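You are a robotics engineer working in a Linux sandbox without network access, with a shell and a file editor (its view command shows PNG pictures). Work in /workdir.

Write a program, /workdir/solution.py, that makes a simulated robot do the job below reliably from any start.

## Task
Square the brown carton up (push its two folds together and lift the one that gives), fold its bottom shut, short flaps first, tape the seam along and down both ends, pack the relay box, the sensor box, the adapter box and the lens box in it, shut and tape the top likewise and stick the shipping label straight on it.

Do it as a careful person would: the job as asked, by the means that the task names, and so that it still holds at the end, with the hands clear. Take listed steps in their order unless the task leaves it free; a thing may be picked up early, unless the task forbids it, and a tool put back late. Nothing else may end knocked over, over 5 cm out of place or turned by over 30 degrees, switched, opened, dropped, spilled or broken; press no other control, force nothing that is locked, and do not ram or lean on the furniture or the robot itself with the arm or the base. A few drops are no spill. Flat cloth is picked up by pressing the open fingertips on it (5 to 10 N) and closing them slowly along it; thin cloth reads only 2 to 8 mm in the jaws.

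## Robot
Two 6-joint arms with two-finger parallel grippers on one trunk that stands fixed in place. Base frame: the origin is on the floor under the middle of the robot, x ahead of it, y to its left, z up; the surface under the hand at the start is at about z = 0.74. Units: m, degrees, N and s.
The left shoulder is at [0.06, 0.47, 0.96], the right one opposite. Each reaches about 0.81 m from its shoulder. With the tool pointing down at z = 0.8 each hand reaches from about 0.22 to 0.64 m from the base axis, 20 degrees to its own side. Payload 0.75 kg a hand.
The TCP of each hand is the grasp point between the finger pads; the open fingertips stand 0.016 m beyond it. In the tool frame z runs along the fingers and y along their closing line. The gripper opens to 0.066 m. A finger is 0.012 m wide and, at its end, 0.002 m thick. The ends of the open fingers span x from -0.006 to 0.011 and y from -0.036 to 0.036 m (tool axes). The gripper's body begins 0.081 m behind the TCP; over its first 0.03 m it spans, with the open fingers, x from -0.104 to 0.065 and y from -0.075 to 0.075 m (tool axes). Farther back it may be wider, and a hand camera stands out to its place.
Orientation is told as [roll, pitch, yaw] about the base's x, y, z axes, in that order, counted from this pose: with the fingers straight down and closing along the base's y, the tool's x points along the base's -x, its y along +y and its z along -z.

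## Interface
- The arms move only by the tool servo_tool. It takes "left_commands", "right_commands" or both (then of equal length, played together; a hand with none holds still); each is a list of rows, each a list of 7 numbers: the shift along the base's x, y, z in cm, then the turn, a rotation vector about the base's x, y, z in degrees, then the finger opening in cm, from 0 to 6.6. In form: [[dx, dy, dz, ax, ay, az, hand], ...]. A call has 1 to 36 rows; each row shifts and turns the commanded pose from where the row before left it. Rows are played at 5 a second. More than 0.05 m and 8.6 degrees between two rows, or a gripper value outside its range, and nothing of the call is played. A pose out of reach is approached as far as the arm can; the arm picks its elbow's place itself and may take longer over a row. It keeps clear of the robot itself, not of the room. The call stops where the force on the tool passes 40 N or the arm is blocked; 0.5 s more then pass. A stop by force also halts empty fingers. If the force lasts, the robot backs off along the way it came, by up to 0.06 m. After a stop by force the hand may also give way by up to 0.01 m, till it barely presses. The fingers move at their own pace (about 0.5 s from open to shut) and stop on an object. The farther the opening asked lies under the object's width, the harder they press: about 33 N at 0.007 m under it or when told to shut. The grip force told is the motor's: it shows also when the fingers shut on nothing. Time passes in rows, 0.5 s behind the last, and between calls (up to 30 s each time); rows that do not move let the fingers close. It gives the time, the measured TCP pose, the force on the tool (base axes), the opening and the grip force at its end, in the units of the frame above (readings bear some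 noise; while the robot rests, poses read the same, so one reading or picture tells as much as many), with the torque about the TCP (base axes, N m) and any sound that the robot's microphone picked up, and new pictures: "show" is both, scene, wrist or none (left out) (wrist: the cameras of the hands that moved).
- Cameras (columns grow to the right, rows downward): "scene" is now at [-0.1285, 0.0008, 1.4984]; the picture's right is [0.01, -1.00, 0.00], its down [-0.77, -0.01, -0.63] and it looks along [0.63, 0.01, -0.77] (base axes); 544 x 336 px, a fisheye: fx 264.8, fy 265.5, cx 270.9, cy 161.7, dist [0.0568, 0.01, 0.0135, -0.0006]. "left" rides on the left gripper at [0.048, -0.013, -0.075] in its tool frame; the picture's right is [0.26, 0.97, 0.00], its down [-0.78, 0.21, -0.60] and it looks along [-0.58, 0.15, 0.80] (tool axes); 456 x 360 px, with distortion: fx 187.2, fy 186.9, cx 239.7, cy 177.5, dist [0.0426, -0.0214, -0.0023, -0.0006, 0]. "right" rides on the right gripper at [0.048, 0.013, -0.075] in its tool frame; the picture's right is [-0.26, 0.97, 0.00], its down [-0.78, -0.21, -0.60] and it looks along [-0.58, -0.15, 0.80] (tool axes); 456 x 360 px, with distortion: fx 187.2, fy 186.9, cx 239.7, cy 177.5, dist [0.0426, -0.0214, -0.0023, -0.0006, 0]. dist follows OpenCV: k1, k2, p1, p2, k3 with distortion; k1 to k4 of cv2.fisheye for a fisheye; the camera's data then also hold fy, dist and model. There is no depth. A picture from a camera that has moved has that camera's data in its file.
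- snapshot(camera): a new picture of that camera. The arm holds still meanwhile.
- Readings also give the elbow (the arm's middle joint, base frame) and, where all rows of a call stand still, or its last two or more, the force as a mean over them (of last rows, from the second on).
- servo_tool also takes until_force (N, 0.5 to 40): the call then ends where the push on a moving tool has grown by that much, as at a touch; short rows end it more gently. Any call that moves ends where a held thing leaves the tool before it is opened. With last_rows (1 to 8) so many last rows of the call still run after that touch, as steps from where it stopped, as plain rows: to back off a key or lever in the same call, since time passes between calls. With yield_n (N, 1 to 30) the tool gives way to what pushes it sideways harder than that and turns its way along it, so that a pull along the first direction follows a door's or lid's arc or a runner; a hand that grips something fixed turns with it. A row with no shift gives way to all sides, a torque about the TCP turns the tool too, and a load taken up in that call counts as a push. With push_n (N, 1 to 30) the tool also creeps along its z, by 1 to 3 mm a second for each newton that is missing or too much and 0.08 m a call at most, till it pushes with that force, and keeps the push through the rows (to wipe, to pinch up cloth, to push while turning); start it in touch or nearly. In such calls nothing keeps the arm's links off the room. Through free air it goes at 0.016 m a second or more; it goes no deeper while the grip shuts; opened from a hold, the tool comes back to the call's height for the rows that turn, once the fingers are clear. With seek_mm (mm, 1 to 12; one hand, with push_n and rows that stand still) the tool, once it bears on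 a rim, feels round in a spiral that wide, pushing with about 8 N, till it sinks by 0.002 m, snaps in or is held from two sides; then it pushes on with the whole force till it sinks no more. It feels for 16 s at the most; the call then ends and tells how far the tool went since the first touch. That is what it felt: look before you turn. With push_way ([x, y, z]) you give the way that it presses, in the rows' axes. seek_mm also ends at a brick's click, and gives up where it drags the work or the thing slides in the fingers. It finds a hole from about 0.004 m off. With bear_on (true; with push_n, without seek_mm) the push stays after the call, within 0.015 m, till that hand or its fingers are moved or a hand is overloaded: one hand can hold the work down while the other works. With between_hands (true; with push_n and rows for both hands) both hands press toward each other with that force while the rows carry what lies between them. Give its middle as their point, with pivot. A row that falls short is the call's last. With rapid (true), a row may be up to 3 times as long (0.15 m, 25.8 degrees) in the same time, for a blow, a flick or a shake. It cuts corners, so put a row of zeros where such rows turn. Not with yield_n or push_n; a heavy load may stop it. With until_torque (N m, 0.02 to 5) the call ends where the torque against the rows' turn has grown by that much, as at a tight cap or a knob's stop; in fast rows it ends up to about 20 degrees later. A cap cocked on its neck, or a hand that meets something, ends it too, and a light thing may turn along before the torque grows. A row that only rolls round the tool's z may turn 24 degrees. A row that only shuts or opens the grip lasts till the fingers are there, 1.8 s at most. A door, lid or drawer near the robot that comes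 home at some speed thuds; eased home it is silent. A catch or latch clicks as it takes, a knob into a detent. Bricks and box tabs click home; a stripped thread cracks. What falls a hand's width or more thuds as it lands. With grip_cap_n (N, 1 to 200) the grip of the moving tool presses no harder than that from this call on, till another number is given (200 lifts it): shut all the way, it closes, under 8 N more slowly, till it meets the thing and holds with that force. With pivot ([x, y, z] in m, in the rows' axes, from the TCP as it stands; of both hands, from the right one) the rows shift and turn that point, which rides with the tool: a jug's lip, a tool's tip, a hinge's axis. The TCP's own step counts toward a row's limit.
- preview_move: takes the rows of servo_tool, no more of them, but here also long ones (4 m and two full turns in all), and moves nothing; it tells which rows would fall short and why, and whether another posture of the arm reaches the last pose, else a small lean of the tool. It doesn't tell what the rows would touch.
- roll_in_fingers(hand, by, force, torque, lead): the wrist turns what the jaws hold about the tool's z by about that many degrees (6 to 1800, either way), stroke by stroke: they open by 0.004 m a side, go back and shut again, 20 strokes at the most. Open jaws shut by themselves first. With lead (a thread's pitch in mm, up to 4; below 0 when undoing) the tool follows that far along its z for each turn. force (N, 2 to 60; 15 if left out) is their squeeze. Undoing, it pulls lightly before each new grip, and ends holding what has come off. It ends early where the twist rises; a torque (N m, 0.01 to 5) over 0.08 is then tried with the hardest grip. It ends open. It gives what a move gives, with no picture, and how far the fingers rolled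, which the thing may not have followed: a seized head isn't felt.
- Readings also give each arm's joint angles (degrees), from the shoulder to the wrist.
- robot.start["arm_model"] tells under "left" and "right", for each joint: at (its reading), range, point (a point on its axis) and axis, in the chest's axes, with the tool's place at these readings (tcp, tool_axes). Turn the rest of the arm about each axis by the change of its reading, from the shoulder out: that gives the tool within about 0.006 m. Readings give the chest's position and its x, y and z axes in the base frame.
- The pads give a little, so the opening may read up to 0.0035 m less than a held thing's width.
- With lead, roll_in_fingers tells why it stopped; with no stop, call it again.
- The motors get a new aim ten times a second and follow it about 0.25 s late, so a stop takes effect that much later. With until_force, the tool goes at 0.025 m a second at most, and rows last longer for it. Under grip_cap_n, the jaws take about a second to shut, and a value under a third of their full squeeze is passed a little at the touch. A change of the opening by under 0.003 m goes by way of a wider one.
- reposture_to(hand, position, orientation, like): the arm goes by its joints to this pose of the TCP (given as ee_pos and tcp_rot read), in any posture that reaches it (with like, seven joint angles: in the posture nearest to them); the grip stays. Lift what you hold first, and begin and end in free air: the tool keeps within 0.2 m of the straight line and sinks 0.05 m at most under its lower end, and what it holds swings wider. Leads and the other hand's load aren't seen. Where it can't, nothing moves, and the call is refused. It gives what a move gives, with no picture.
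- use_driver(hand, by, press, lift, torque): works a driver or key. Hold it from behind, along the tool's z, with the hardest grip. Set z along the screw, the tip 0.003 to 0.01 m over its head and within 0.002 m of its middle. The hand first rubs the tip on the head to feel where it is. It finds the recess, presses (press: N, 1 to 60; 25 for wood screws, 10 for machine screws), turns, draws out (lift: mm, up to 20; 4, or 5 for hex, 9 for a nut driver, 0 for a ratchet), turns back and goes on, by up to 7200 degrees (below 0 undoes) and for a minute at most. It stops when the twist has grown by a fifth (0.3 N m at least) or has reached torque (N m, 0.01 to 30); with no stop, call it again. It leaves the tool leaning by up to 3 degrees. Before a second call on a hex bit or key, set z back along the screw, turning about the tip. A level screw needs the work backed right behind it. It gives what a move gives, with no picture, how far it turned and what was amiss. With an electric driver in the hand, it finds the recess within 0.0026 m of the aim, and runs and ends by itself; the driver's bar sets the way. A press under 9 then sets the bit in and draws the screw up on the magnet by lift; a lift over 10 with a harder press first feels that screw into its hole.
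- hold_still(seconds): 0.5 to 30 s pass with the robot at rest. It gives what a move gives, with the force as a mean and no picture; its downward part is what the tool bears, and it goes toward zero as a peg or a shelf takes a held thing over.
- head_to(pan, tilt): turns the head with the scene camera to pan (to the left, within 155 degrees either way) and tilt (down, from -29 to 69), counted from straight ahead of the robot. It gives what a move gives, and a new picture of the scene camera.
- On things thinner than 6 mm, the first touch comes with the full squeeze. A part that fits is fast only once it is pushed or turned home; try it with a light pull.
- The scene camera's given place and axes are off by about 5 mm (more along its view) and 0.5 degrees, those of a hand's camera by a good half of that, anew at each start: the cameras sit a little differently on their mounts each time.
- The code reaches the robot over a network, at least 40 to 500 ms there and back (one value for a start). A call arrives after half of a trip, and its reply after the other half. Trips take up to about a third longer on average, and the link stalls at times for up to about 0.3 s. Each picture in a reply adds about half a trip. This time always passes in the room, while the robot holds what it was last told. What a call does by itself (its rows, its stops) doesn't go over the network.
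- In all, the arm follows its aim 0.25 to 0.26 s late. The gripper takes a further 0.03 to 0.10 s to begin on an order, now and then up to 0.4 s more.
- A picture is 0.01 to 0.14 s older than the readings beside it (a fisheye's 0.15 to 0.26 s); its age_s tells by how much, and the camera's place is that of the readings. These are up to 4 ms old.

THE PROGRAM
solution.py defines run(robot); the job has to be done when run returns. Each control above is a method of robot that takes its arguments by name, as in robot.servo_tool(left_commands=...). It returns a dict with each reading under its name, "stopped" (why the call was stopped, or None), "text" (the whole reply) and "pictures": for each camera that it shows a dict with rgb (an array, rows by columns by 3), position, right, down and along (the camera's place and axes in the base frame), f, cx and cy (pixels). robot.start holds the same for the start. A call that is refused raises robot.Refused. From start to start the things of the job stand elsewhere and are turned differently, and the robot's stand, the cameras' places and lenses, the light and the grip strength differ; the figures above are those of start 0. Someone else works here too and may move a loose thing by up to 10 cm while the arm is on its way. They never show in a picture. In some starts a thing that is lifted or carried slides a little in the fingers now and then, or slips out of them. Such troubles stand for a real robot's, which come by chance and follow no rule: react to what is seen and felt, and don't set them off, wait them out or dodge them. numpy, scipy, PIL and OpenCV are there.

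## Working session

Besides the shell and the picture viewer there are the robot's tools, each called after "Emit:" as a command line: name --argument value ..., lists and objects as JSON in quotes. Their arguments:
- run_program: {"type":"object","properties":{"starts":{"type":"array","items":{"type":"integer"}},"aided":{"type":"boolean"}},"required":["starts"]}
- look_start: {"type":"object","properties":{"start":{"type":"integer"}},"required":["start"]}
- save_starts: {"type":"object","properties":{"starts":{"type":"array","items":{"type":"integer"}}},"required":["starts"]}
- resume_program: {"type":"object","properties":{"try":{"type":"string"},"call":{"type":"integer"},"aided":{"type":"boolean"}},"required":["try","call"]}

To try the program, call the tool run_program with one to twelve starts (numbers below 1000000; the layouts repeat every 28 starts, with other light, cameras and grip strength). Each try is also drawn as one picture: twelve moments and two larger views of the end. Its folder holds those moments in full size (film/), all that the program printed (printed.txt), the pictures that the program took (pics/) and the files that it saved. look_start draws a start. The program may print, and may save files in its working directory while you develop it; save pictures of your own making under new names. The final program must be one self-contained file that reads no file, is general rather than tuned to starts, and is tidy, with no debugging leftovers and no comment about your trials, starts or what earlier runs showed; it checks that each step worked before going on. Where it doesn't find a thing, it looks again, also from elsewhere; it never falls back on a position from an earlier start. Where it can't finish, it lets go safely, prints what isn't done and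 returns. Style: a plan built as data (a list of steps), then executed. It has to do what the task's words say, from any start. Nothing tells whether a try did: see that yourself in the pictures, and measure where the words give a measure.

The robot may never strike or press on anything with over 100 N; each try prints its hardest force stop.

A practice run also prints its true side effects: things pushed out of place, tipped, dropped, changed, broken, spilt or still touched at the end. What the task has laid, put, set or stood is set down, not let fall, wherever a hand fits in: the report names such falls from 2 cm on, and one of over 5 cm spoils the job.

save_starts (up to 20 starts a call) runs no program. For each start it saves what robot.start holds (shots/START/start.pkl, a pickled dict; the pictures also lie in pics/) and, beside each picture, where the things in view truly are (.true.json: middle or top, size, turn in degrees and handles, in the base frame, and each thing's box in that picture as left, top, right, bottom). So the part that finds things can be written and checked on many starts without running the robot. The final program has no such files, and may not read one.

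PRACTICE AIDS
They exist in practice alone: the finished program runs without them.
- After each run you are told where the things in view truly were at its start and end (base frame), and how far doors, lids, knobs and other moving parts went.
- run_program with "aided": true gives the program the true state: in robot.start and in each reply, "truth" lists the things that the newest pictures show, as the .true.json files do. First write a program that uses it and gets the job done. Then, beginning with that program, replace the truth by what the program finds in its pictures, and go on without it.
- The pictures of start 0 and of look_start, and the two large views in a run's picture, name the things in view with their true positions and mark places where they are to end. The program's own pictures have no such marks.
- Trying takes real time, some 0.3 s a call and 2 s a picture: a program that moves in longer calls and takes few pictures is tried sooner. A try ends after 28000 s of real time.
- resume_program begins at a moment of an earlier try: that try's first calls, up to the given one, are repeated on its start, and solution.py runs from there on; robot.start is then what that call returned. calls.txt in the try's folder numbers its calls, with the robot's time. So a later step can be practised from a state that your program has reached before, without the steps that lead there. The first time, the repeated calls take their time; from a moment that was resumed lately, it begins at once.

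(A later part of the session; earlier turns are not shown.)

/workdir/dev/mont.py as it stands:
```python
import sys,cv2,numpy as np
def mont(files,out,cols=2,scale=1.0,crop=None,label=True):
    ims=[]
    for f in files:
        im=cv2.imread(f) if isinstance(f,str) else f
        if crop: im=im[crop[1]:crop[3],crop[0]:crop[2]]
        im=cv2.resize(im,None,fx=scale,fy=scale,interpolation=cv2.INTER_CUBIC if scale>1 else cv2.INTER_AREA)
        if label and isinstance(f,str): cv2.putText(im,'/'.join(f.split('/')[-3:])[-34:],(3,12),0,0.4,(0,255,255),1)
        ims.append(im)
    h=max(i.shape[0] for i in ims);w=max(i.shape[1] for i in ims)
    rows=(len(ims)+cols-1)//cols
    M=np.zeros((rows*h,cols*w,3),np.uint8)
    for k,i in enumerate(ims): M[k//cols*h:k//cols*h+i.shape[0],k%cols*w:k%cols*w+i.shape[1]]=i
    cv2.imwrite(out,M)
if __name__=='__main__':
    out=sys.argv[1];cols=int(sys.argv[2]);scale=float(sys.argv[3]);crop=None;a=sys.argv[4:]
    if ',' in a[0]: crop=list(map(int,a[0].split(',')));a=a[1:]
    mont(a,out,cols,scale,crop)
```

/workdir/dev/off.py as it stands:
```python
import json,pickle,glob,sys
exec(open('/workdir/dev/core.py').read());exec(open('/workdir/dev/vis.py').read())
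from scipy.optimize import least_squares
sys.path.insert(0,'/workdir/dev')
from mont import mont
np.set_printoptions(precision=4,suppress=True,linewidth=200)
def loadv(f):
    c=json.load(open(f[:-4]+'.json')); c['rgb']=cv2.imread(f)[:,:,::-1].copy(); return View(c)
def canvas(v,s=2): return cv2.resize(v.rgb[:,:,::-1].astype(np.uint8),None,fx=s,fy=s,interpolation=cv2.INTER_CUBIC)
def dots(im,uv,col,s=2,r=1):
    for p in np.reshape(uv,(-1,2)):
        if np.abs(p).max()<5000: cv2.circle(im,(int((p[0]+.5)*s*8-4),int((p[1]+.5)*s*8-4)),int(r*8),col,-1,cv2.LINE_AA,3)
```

```bash
cd /workdir && cat dev/core.py | sed -n 100,330p; cat dev/lib.py; ls runs | tail -20
```

```text
        self.grip = min(OPEN, self.gap)
        self.slip, self.push = np.zeros(6), np.zeros(3)
        self.contact, self.weight, self.middle = np.zeros(3), 0.0, np.zeros(3)
        self.aim = self.q.copy()
        self.command = self.fk(self.lead(self.q))

    def read(self, reply):
        name = self.name
        R = Rotation.from_euler("xyz", reply[name + "_tcp_rot"], degrees=True).as_matrix() @ DOWN
        self.reading = pose(np.array(reply[name + "_ee_pos"]) + R @ TIP, R)
        self.angles = self.ik(self.reading, np.array(reply[name + "_joint angles"])[self.JOINTS], 2)[0]
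        self.q = self.angles + self.offset + self.FLEX_PER_LEVER * self.levers(self.angles)
        self.now = self.fk(self.q)
        self.gap = reply[name + "_finger_gap"]
        self.force = np.array(reply[name + "_wrist_force"])

    def chain(self, q):
        turns = from_rotvec(self.axes * (q - self.zero)[:, None])
        T, ways, points = np.eye(4), [], []
        for R, way, point in zip(turns, self.axes, self.points):
            ways.append(T[:3, :3] @ way)
            points.append(at(T, point))
            T = T @ pose(point - R @ point, R)
        return T @ self.tool, np.array(ways), np.array(points)

    def fk(self, q):
        return self.chain(q)[0]

    def ik(self, T, q, rounds=40):
        """Joint angles for a pose, from q on, and by how much they miss it."""
        for _ in range(rounds):
            now, ways, points = self.chain(q)
            miss = np.r_[T[:3, 3] - now[:3, 3], 0.2 * np.radians(rotvec(T[:3, :3] @ now[:3, :3].T))]
            if np.linalg.norm(miss) < 5e-5:
                break
            J = np.vstack([np.cross(ways, now[:3, 3] - points).T, 0.2 * ways.T])
            step = np.degrees(J.T @ np.linalg.solve(J @ J.T + 5e-5 * np.eye(6), miss))
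            step *= min(1.0, 20 / np.abs(step).max())
            q = np.clip(q + step, self.range[:, 0] + 1, self.range[:, 1] - 1)
        return q, np.linalg.norm(miss)

    def levers(self, q):
        """Each joint's lever for the weight of the hand."""
        T, ways, points = self.chain(q)
        return np.cross(ways, at(T, [0, 0, -0.126]) - points)[:, 2]

    def lead(self, q):
        """The angles to ask for so that sag and friction leave the joints at q."""
        lever = self.levers(q)
        play = self.PLAY + self.PLAY_PER_LEVER * np.abs(lever)
        T, ways, points = self.chain(q)
        give = self.GIVE * (np.cross(ways, at(T, self.contact) - points) @ self.push
                            + np.cross(ways, at(T, self.middle) - points)[:, 2] * self.weight)
        return q - self.offset + (self.SAG_PER_LEVER - self.FLEX_PER_LEVER) * lever + self.slip * play + give

    def row(self, q, grip):
        """The next row for servo_tool, which takes the joints to q."""
        self.slip = np.clip(self.slip + (q - self.aim) / 0.06, -1, 1)
        self.aim, self.grip = q, grip
        old, new = self.command @ pose(-TIP), self.fk(self.lead(q)) @ pose(-TIP)
        far, angle = apart(old, new)
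        new = between(old, new, min(1.0, 0.049 / max(far, 1e-9), 8.5 / max(angle, 1e-9)))
        self.command = new @ pose(TIP)
        shift, turn = new[:3, 3] - old[:3, 3], rotvec(new[:3, :3] @ old[:3, :3].T)
        return [float(v) for v in (*(100 * shift), *turn, min(6.6, 100 * grip))]
import json,pickle,glob,sys,time,os
def note(*a,**k): print(*a)
for f in sorted(glob.glob('/workdir/src/*.py')): exec(compile(open(f).read(),f,'exec'))
sys.path.insert(0,'/workdir/dev')
from mont import mont
np.set_printoptions(precision=4,suppress=True,linewidth=200)
def loadv(f,white=None):
    c=json.load(open(f[:-4]+'.json')); c['rgb']=cv2.imread(f)[:,:,::-1].copy(); v=View(c); v.balance(v.table_colour() if white is None else white); return v
def canvas(v,s=2): return cv2.resize(v.rgb[:,:,::-1].astype(np.uint8),None,fx=s,fy=s,interpolation=cv2.INTER_CUBIC)
def dots(im,uv,col,s=2,r=1):
    for p in np.reshape(uv,(-1,2)):
        if np.abs(p).max()<5000: cv2.circle(im,(int((p[0]+.5)*s*8-4),int((p[1]+.5)*s*8-4)),int(r*8),col,-1,cv2.LINE_AA,3)
def draw(im,fit,s=2,k=0,r=1):
    rim,e=fit.rims[k],fit.edges[k];uv=rim.pixels(fit.full)[0];ok=np.zeros(len(uv),bool);ok[e[0]]=np.abs(rim.misses(e,fit.full)-fit.x[8])<.8
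    dots(im,uv[ok],(0,255,0),s,r);dots(im,uv[~ok],(255,0,255),s,r)
def recs(run):
    f=open(glob.glob(f'/workdir/runs/{run}*')[0]+'/rec.pkl','rb');out=[]
    while True:
        try: out.append(pickle.load(f))
        except EOFError: return out
def show(T): return '(%.1f %.1f %.1f y%.1f)'%(*(T[:3,3]*1000),yaw_of(T))
class Player:
    """a rig that only reads what a run recorded"""
    Refused=KeyError
    def __init__(s,run): s.R=recs(run);s.start=s.R[0];s.k=0
    def snapshot(s,camera): return s.R[s.k][2]
def shots_of(run,upto=None):
    P=Player(run);rig=Rig(P);out=[]
    for k in range(1,upto or len(P.R)):
        P.k=k;n,kw,r=P.R[k]
        if n=='snapshot':
            c=kw['camera'];v=rig.look(c);out.append((c,rig.arms[c].q if c in HANDS else None,v))
        else: rig.take(r)
    return rig,out,P
def rig22(run):
    """rig for old runs on start 22 with the calibration of 041"""
    if not os.path.exists('/tmp/c22.pkl'):
        rig,S,P=shots_of('041_start22');adjust(rig,S[:-1],locate(S[0][2],flat_carton(),level(.4,-.05,0),.16,45).T)
        pickle.dump((rig.mounts,{h:a.offset for h,a in rig.arms.items()},rig.whites),open('/tmp/c22.pkl','wb'))
    m,o,w=pickle.load(open('/tmp/c22.pkl','rb'));P=Player(run);rig=Rig(P);rig.mounts=m;rig.whites=w
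    for h in HANDS: rig.arms[h].offset=o[h]
    return rig,P
def view_at(rig,P,k):
    for j in range(max(1,k-6),k): rig.readings.update(P.R[j][2])
    P.k=k;return rig.look(P.R[k][1]['camera'])
def truth_at(P,k): return {t['name'].replace('brown carton','c').strip():t for t in P.R[k][2].get('truth',[])}
029_start22
030_start22
031_start22
032_start22
033_start22
034_start22
035_start22
036_start22
037_start22
038_start22
039_start22
040_start22
041_start0
041_start1
041_start12
041_start22
041_start4
041_start5
041_start6
041_start9
```

```bash
cd /workdir && ls runs/040_start22 runs/040_start22/film; cut -c1-170 runs/040_start22/log.txt | head -150
```

```text
runs/040_start22:
calls.txt
film
film.png
log.txt
pics
printed.txt
rec.pkl
solution.py

runs/040_start22/film:
00_0s.png
01_247s.png
02_412s.png
03_447s.png
04_468s.png
05_500s.png
06_511s.png
07_533s.png
08_554s.png
09_568s.png
10_580s.png
11_582s.png
   T#4 
 #6 r 414,-229,764 d 4.0,-16.5,-7.1 r -1.3,0.2,-0.2 F -2,-17,-8 gap 34.9 q 26,29,110,29,37,-86 dq 1.8,-0.6,-0.4,1.5,0.0,0.6
   T#7 lw:9
 #8 l 421,105,744 d 10.7,6.3,5.1 r 0.2,-0.9,0.3 F -8,16,15 gap 35.2 q 36,40,97,47,32,-92 dq 1.2,0.4,0.5,1.4,-0.3,-0.4
 #8 r 412,-222,854 d 2.2,-3.5,-0.4 r -0.2,-0.2,-0.2 F -1,-5,-8 gap 34.9 q 28,18,106,21,49,-75 dq 0.4,0.0,-0.0,0.3,0.1,0.0
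   T#9 c inside:[0.366, -0.005, 0.821] y-91 tNone lw:47
 #10 l 421,61,746 d 11.1,4.2,8.6 r -0.4,-0.8,1.0 F 3,5,13 gap 34.6 q 36,44,97,80,35,-121 dq 1.0,0.9,0.2,0.4,0.1,-0.3
 #10 r 412,-192,889 d 2.4,-3.1,1.3 r 0.1,-0.3,-0.2 F -11,-10,1 gap 34.9 q 35,19,95,9,60,-59 dq 0.4,0.3,-0.2,0.1,0.2,0.2
   T#11 c inside:[0.367, -0.05, 0.822] y-91 tNone lw:80
 #12 r 413,-179,892 d 3.3,1.5,10.5 r 0.6,-0.8,-0.2 F -7,-8,16 gap 35.5 q 36,20,94,9,60,-58 dq 0.1,0.8,0.8,0.0,-0.6,-0.2
 #13 r 414,-177,892 d 3.7,3.2,10.7 r 0.7,-1.1,-0.1 F -5,-5,13 gap 35.5 q 36,20,94,9,60,-58 dq -0.1,0.8,0.9,0.1,-0.3,-0.3
   T#14 c inside:[0.368, -0.048, 0.818] y-91 tNone lw:84
 #15 r 414,-135,891 d 3.9,3.7,9.4 r 0.9,-0.9,-0.1 F -10,-8,7 gap 34.9 q 40,24,86,9,62,-53 dq -0.0,0.5,1.0,-0.0,-0.2,-0.1
   T#16 c inside:[0.368, -0.048, 0.818] y-91 tNone lw:101
 #17 r 413,-88,874 d 2.7,4.2,9.1 r 1.1,-1.0,-0.1 F -8,-8,5 gap 34.6 q 44,31,78,8,62,-49 dq -0.1,0.7,0.5,-0.1,0.3,-0.1
   T#18 c inside:[0.366, -0.05, 0.818] y-91 tNone lw:121
 #19 r 413,-63,852 d 2.8,1.5,7.9 r 0.5,-0.8,-0.1 F -13,-16,7 gap 35.5 q 47,37,73,7,62,-46 dq 0.0,0.7,0.3,0.3,-0.0,-0.2
   T#20 c inside:[0.365, -0.054, 0.818] y-91 tNone lw:135
   T#23 c:[0.409, -0.056, 0.742] y-91 t0 lw:92
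 #26 l 399,57,813 d 3.0,2.3,-0.0 r 0.3,-0.2,0.3 F -11,21,8 gap 45.1 q 34,37,106,96,47,-136 dq 0.3,0.1,0.0,0.3,0.3,-0.1
 #26 r 393,-168,814 d 1.3,-2.2,0.2 r -0.2,0.0,-0.1 F -10,-18,7 gap 0.0 q 19,31,120,92,54,-146 dq 0.3,0.1,0.1,0.5,0.1,-0.3
   T#27 c:[0.411, -0.056, 0.742] y-91 t0 lw:91
 #28 l 344,59,893 d 2.3,3.1,-2.6 r 0.3,-0.1,0.1 F 2,10,4 gap 45.1 q 39,34,126,137,75,-77 dq 0.6,-0.2,-0.0,0.6,-0.0,0.1
 #28 r 380,-159,893 d 1.4,-3.1,-2.4 r -0.5,0.2,-0.5 F 6,-13,3 gap 0.0 q 15,38,114,95,87,-62 dq 0.5,0.0,-0.3,0.2,0.4,-0.0
   T#29 c:[0.292, -0.06, 0.879] y-80 t90 lw:90
 #30 l 334,85,887 d -1.6,-1.0,-3.6 r 0.4,0.5,-0.3 F 6,-5,-11 gap 45.1 q 35,33,131,134,78,-79 dq -0.2,-0.4,0.1,0.1,0.3,-0.2
 #30 r 382,-186,887 d -1.6,0.4,-3.2 r -0.2,0.6,-0.0 F 9,2,-9 gap 0.0 q 11,39,114,91,89,-63 dq -0.1,-0.3,-0.3,-0.1,0.2,-0.1
   T#31 c:[0.291, -0.061, 0.866] y-80 t90 bbF:0 bw:90 fbF:0 lbF:-0 ltF:-0 lw:90 rbF:-0 rw:90
   T#32 
frame [ 0.367 -0.047  0.911] 10.0
 #37 l 352,31,889 d -0.4,-4.4,5.6 r -0.9,-0.5,0.1 F -9,11,1 gap 0.0 q 56,35,68,1,74,65 dq -0.3,0.3,0.5,-0.1,0.2,-0.3
 #37 r 380,-124,887 d -1.1,5.1,4.1 r 1.1,-0.4,0.0 F -7,-6,2 gap 0.0 q 46,25,85,3,67,34 dq -0.3,0.5,0.0,-0.5,0.6,-0.1
   T#38 c:[0.29, -0.059, 0.866] y-80 t90 bbF:0 btF:-1 bw:90 fbF:0 ftF:3 lbF:133 ltF:-0 lw:90 rbF:133
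   T#40 c:[0.291, -0.059, 0.866] y-80 t90 bbF:0 btF:-1 bw:90 fbF:0 ftF:3 lbF:133 ltF:-0 lw:90 rbF:134
   T#42 c:[0.292, -0.058, 0.866] y-80 t90 bbF:0 btF:0 bw:90 fbF:0 ftF:1 lbF:79 ltF:-0 lw:90 rbF:79
 #44 l 429,50,969 d 1.3,-1.9,1.2 r 0.1,0.1,0.0 F -5,4,3 gap 2.6 q 32,29,111,124,64,32 dq -0.1,-0.0,0.5,0.1,0.5,-0.5
   T#45 c:[0.293, -0.058, 0.866] y-80 t90 bbF:-0 btF:0 bw:90 fbF:0 ftF:1 lbF:105 ltF:-0 lw:90 rbF:104
 #46 l 388,46,947 d 8.0,2.8,8.5 r -1.4,1.2,1.2 F 5,0,16 gap 4.5 q 36,29,119,133,68,-42 dq 0.6,0.5,0.3,-0.9,-0.2,-1.6
   T#47 c:[0.294, -0.057, 0.867] y-79 t90 bbF:55 btF:2 bw:90 fbF:-1 ftF:1 lbF:108 ltF:-0 lw:90 rbF:109
 #49 l 383,46,937 d 3.2,2.5,-1.5 r -0.1,0.2,0.6 F 1,1,9 gap 2.6 q 37,29,119,133,68,-43 dq 0.4,-0.2,-0.1,-0.4,-0.2,0.2
 #49 r 361,-8,946 d 1.1,4.3,10.3 r 1.4,-0.7,-0.1 F -9,-8,4 gap 59.2 q 54,15,102,26,20,-76 dq -0.2,0.6,0.5,-0.6,0.5,0.2
   T#50 c:[0.297, -0.053, 0.866] y-78 t90 bbF:67 btF:1 bw:92 fbF:80 ftF:1 lbF:89 ltF:-0 lw:88
 #51 r 364,-9,926 d 0.2,3.4,4.8 r 0.8,-0.4,-0.1 F -10,-6,8 gap 58.6 q 46,26,83,36,53,-71 dq -0.2,0.3,0.2,-0.4,0.5,0.1
   T#52 c:[0.297, -0.053, 0.866] y-76 t90 bbF:87 btF:-0 bw:88 fbF:87 ftF:4 lbF:90 ltF:-0 lw:92
 #54 l 352,38,923 d -0.1,1.4,0.5 r -0.3,0.1,0.2 F 1,4,20 gap 65.6 q 47,15,105,45,31,-66 dq 0.2,0.3,-0.4,-0.7,0.1,0.5
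   T#55 c:[0.298, -0.053, 0.866] y-76 t90 bbF:90 btF:0 bw:88 fbF:90 ftF:3 lbF:90 ltF:-0 lw:92
   T#56 red tape gun:[0.462, -0.315, 0.769] y4 t0
 #58 r 423,-337,752 d -0.9,-0.6,-1.3 r 0.0,0.2,-0.0 F 0,1,8 gap 21.8 q 21,26,117,-3,33,-161 dq 0.1,-0.1,-0.1,-0.1,0.1,0.2
   T#59 bbF:90 fbF:90 c inside:[0.372, -0.034, 0.911] y-76 tNone lw:92
 gun c [ 41.8 -20.  -13.8] h [-51.1  -4.5 -21.7] tilt 0 yaw 3.0 [0.462, -0.314, 0.769] gap 21.8
   T#61 bbF:90 fbF:90 c inside:[0.372, -0.034, 0.911] y-76 tNone lw:92
 gun c [ 35.7 -21.8  16.3] h [-23.   -5.4 -56.7] tilt 47 yaw 3.0 [0.541, -0.306, 0.883] gap 21.8
   T#63 bbF:90 fbF:90 c inside:[0.372, -0.034, 0.911] y-76 tNone lw:92
 gun c [ 34.5 -22.1  15.9] h [-23.6  -5.4 -57.4] tilt 46 yaw 3.0 [0.542, -0.307, 0.986] gap 21.8
   T#64 
frame [ 0.372 -0.034  0.911] 14.0
held gamma 52.0 twist 1.1 [-175.5   37.3  -11.4]
held gamma 51.0 twist 1.1 [-177.9   34.8  -11.9]
   T#71 bbF:90 btF:0 fbF:90 ftF:2 c inside:[0.372, -0.034, 0.911] y-76 tNone
wall roller true [  -2.6 -120.3  -34. ] phi 65.2 model [  -3.8 -121.2  -35.7] gap 21.8
  ! 72 ['heard: rip']
   T#73 bbF:90 btF:0 fbF:90 ftF:2 c inside:[0.372, -0.034, 0.911] y-76 tNone
press 7 roller true [  -1.2 -118.7  -38.6] phi 63.8 model [  -4.4 -118.4  -36.2] gap 21.8
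  ! 74 ['heard: rip']
   T#75 bbF:90 btF:0 fbF:90 ftF:2 c inside:[0.372, -0.034, 0.911] y-76 tNone
up roller true [  -4.5 -118.6  -19.8] phi 61.0 model [  -6.8 -116.4  -11.4] gap 22.1
   T#77 bbF:90 btF:0 fbF:90 ftF:2 c inside:[0.372, -0.034, 0.911] y-76 tNone
up2 roller true [   0.8 -118.5   19.9] phi 46.9 model [  -0.4 -114.7   26.4] gap 22.1
  ! 78 ['heard: rip']
   T#79 bbF:90 btF:0 fbF:90 ftF:2 c inside:[0.372, -0.035, 0.911] y-76 tNone
down roller true [  -5.  -100.7   11.4] phi -0.7 model [  -0.6 -102.4    9.2] gap 21.8
  ! 80 ['heard: rip']
   T#81 bbF:90 btF:0 fbF:90 ftF:2 c inside:[0.372, -0.035, 0.911] y-76 tNone
mid roller true [ -6.7 -29.2  11.4] phi -0.7 model [ -1.6 -32.   10. ] gap 21.8
  ! 82 ['heard: rip']
  ! 83 ['heard: rip']
   T#84 bbF:90 btF:-0 fbF:90 ftF:2 c inside:[0.372, -0.032, 0.911] y-75 tNone
beyond roller true [ -6.2 150.8  11.2] phi 20.4 model [ -1.8 145.6  11.1] gap 21.8
  ! 85 ['heard: snap']
   T#86 bbF:90 btF:-0 fbF:90 ftF:2 c inside:[0.372, -0.032, 0.911] y-75 tNone
cut roller true [ -5.9 155.3 -15.9] phi 18.6 model [ -2.  150.6 -15.8] gap 21.8
   T#88 c inside:[0.372, -0.032, 0.911] y-75 tNone
frame [ 0.372 -0.032  0.911] 15.0
held gamma 51.2 twist 1.6 [-176.6   37.3  -13.2]
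 #90 l 454,74,965 d -0.3,1.5,-0.4 r 0.1,-0.1,0.1 F -12,10,-2 gap 0.0 q 35,25,78,33,59,-146 dq 0.1,0.2,-0.4,0.1,0.1,0.1
 #90 r 231,-183,1134 d -2.0,-0.3,0.2 r 0.3,0.4,0.1 F -1,-13,-13 gap 21.8 q 82,-1,83,-39,108,113 dq -0.1,0.2,0.0,-0.5,-0.1,-0.1
 #91 l 285,16,883 d 0.9,-1.4,0.4 r 0.0,0.1,-0.5 F -4,12,-1 gap 0.0 q 65,19,101,-6,34,-12 dq 0.2,-0.2,0.5,-0.6,-0.3,1.1
 #91 r 490,-189,1054 d -0.6,1.1,0.7 r -0.2,-0.0,-0.1 F -13,-8,-11 gap 21.8 q 33,4,92,1,44,11 dq -0.3,-0.1,0.3,0.6,-0.3,-0.6
   T#92 
   T#94 c inside:[0.389, -0.05, 0.911] y11 tNone
frame [ 0.389 -0.05   0.911] 11.0
held gamma 51.2 twist 1.4 [-175.6   38.2  -13.4]
 #96 l 513,25,964 d -0.5,-0.5,-1.4 r 0.0,-0.1,0.1 F -18,13,-4 gap 0.0 q 35,46,41,31,74,-140 dq -0.1,0.2,-0.6,0.1,0.5,0.1
 #96 r 203,-166,1133 d -0.9,1.9,1.0 r 0.4,0.4,0.4 F 0,-14,-14 gap 21.8 q 86,3,78,-38,113,119 dq -0.0,-0.1,0.6,-0.4,0.1,0.3
 #97 l 306,53,881 d -0.6,0.0,-1.1 r 0.2,-0.0,-0.2 F 8,-11,-2 gap 0.0 q 60,15,107,-2,31,-19 dq -0.1,-0.1,-0.0,0.2,-0.0,-0.0
 #97 r 467,-225,1053 d -0.7,0.7,0.3 r -0.4,-0.2,-0.2 F -12,-5,-11 gap 21.8 q 30,-3,101,4,43,7 dq -0.5,0.1,-0.0,1.1,-0.0,-1.1
   T#98 c inside:[0.383, -0.048, 0.911] y95 tNone
   T#100 c inside:[0.383, -0.048, 0.911] y95 tNone
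frame [ 0.383 -0.048  0.911] 5.0
held gamma 51.4 twist 0.7 [-174.8   37.7  -13. ]
held gamma 51.0 twist 1.3 [-176.9   38.5  -14.2]
held gamma 51.0 twist 1.1 [-180.    34.8  -12.6]
  ! 107 ['heard: rip']
   T#108 bbF:90 btF:-1 fbF:90 ftF:2 c inside:[0.384, -0.048, 0.911] y95 tNone
wall roller true [  -1.5 -125.3  -38.4] phi 63.5 model [  -1.  -124.6  -37.1] gap 21.8
  ! 109 ['heard: rip']
   T#110 bbF:90 btF:-1 fbF:90 ftF:2 c inside:[0.384, -0.048, 0.911] y95 tNone
press 7 roller true [  -1.6 -124.9  -41.8] phi 61.8 model [   0.2 -122.1  -35.3] gap 22.1
  ! 111 ['heard: rip']
   T#112 bbF:90 btF:-1 fbF:90 ftF:2 c inside:[0.384, -0.048, 0.911] y95 tNone
up roller true [  -6.3 -124.5  -26.6] phi 58.0 model [  -6.7 -117.9   -9.3] gap 23.0
  ! 113 ['heard: rip']
   T#114 bbF:90 btF:-1 fbF:90 ftF:2 c inside:[0.384, -0.048, 0.911] y95 tNone
up2 roller true [  -2.  -122.4   17.3] phi 45.4 model [  -0.6 -115.9   26.7] gap 22.7
  ! 115 ['heard: rip']
   T#116 bbF:90 btF:-0 fbF:90 ftF:2 c inside:[0.384, -0.048, 0.911] y95 tNone
down roller true [ -7.5 -99.7  11.7] phi -0.4 model [   1.5 -102.8    8.5] gap 21.8
  ! 117 ['heard: rip']
   T#118 bbF:90 btF:-0 fbF:90 ftF:2 c inside:[0.384, -0.048, 0.911] y95 tNone
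mid roller true [-10.3 -27.4  11.3] phi 0.3 model [ -0.6 -31.7   9.6] gap 21.8
  ! 119 ['heard: rip']
  ! 120 ['heard: rip']
   T#121 bbF:90 btF:1 fbF:90 ftF:0 c inside:[0.382, -0.046, 0.911] y96 tNone
beyond roller true [-10.7 148.3  12.9] phi 20.2 model [ -2.8 144.5  12.2] gap 21.8
   T#123 bbF:90 btF:1 fbF:90 ftF:0 c inside:[0.382, -0.046, 0.911] y96 tNone
cut roller true [ -9.1 155.6 -13. ] phi 18.5 model [ -1.9 152.5 -13.7] gap 21.8
  ! 124 ['heard: snap']
   T#125 bbF:90 btF:1 fbF:90 ftF:0 c inside:[0.382, -0.046, 0.911] y96 tNone
cut roller true [ -8.8 155.3 -20.1] phi 17.8 model [ -1.7 152.1 -20.6] gap 21.8
held gamma 50.1 twist 1.4 [-177.8   37.6  -14.6]
   T#130 c inside:[0.382, -0.046, 0.911] y96 tNone lw:92
 gun c [ 37.3 -21.2  22.3] h [-20.   -4.3 -51.7] tilt 47 yaw 3.0 [0.535, -0.308, 0.87] gap 21.8
   T#132 bbF:90 fbF:90 c inside:[0.382, -0.046, 0.911] y96 tNone lw:92
 gun c [ 47.9 -19.8  -9.7] h [-45.1  -3.9 -19.7] tilt 1 yaw 4.0 [0.473, -0.313, 0.771] gap 21.8
   T#134 bbF:90 fbF:90 c inside:[0.382, -0.046, 0.911] y96 tNone lw:92
 gun c [ 40.9 -18.7  70.2] h [-52.2  -1.2  62.1] tilt 0 yaw 4.0 [0.472, -0.313, 0.769] gap 44.8
   T#135 
frame [ 0.382 -0.046  0.911] 6.0
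 #139 l 375,67,833 d 4.4,2.3,0.3 r 0.1,0.1,1.0 F -8,20,6 gap 45.4 q 40,26,112,85,31,-116 dq 0.4,0.0,0.1,0.1,0.4,-0.6
 #139 r 396,-160,833 d 2.7,-2.7,-0.1 r -0.2,-0.3,-0.5 F -10,-19,4 gap 0.0 q 24,26,113,69,49,-124 dq 0.4,0.1,-0.1,0.1,0.3,0.0
   T#140 c inside:[0.385, -0.041, 0.911] y95 tNone
 #142 l 348,92,845 d -0.4,0.9,-2.2 r 0.2,-0.5,-0.3 F -12,18,4 gap 45.4 q 39,20,121,88,32,57 dq -0.0,-0.2,-0.2,-0.5,0.2,1.2
 #142 r 377,-137,847 d 5.3,-5.8,-0.9 r -0.2,-0.5,-0.8 F -9,-19,2 gap 0.0 q 28,23,115,71,46,58 dq 0.9,0.1,-0.3,-0.0,0.4,0.5
   T#143 c:[0.289, -0.028, 0.809] y98 t89 c inside:[0.366, -0.018, 0.765] y98 tNone
 #144 l 342,141,978 d -0.8,-0.5,0.3 r 0.1,-0.0,-0.1 F 0,-2,-8 gap 45.1 q 32,-2,120,57,44,91 dq -0.2,0.1,0.1,0.3,-0.0,-0.3
 #144 r 377,-183,977 d 0.5,-1.3,-0.3 r -0.1,-0.0,-0.2 F -2,0,-8 gap 0.0 q 21,5,111,54,62,79 dq 0.1,0.1,-0.1,0.2,0.1,-0.1
   T#145 c:[0.288, -0.027, 0.792] y97 t90 btF:-0 bw:88 ftF:1 lbF:90 ltF:-0 lw:92 rbF:90 rtF:-0
   T#146 c:[0.288, -0.027, 0.792] y97 t90
frame [ 0.3645 -0.02    0.792 ] 7.0
 #149 l 251,-36,874 d 9.5,-0.4,7.4 r -0.9,-0.6,0.7 F 6,-0,10 gap 0.0 q 66,22,101,22,25,146 dq 0.9,0.5,0.4,0.2,0.1,0.1
```

View /workdir/start0/pics/000_scene.png

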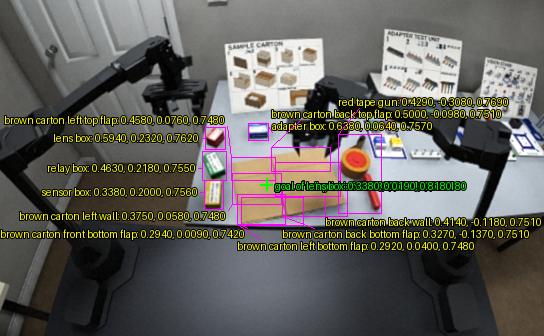

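```bash
cd /workdir && cat dev/lay.py dev/mont.py; python3 dev/lay.py
```

```text
exec(open('/workdir/dev/off.py').read())
ims=[]
for s in range(18):
    T={t['name']:t for t in json.load(open(f'shots/{s}/pics/000_scene.true.json'))['things']}
    for c in('left','right'):
        for t in json.load(open(f'shots/{s}/pics/000_{c}.true.json'))['things']: T.setdefault(t['name'],t)
    im=np.full((280,420,3),255,np.uint8)
    px=lambda P:np.int32(np.c_[(.3-P[:,1])*500,(.78-P[:,0])*500])
    for x in np.arange(.25,.8,.05): cv2.line(im,(0,int((.78-x)*500)),(420,int((.78-x)*500)),(225,225,225))
    for y in np.arange(-.5,.31,.05): cv2.line(im,(int((.3-y)*500),0),(int((.3-y)*500),300),(225,225,225) if abs(y)>.01 else (150,150,150))
    def rect(c,yaw,x0,x1,y0,y1,col): cv2.polylines(im,[px(np.array(c)+np.array([[x0,y0,0],[x1,y0,0],[x1,y1,0],[x0,y1,0]])@rot(Z,yaw).T)],True,col,1,cv2.LINE_AA)
    for n,t in T.items():
        if n=='brown carton': rect(t['centre'],t['yaw']+90,-.1265,.1265,-.254,.104,(0,100,200));rect(t['centre'],t['yaw']+90,-.05,.05,-.254,.104,(0,100,200))
        elif n=='red tape gun':
            c=np.array(t['centre'])+rot(Z,t['yaw'])@[.1415,-.0495,0];rect(c,t['yaw'],-.295,-.172,.019,.043,(0,0,255));rect(c,t['yaw'],-.17,.012,-.012,.03,(0,0,255))
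            cv2.circle(im,tuple(map(int,px((c+rot(Z,t['yaw'])@[-.106,.056,0])[None])[0])),27,(0,0,255))
        elif 'size' in t and 'centre' in t: rect(t['centre'],t['yaw'],-t['size'][0]/2,t['size'][0]/2,-t['size'][1]/2,t['size'][1]/2,(0,0,0))
    cv2.putText(im,str(s),(3,14),0,.5,(255,0,0));ims.append(im)
mont(ims,'view/a.png',4,.9)
import sys,cv2,numpy as np
def mont(files,out,cols=2,scale=1.0,crop=None,label=True):
    ims=[]
    for f in files:
        im=cv2.imread(f) if isinstance(f,str) else f
        if crop: im=im[crop[1]:crop[3],crop[0]:crop[2]]
        im=cv2.resize(im,None,fx=scale,fy=scale,interpolation=cv2.INTER_CUBIC if scale>1 else cv2.INTER_AREA)
        if label and isinstance(f,str): cv2.putText(im,'/'.join(f.split('/')[-3:])[-34:],(3,12),0,0.4,(0,255,255),1)
        ims.append(im)
    h=max(i.shape[0] for i in ims);w=max(i.shape[1] for i in ims)
    rows=(len(ims)+cols-1)//cols
    M=np.zeros((rows*h,cols*w,3),np.uint8)
    for k,i in enumerate(ims): M[k//cols*h:k//cols*h+i.shape[0],k%cols*w:k%cols*w+i.shape[1]]=i
    cv2.imwrite(out,M)
if __name__=='__main__':
    out=sys.argv[1];cols=int(sys.argv[2]);scale=float(sys.argv[3]);crop=None;a=sys.argv[4:]
    if ',' in a[0]: crop=list(map(int,a[0].split(',')));a=a[1:]
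    mont(a,out,cols,scale,crop)
```

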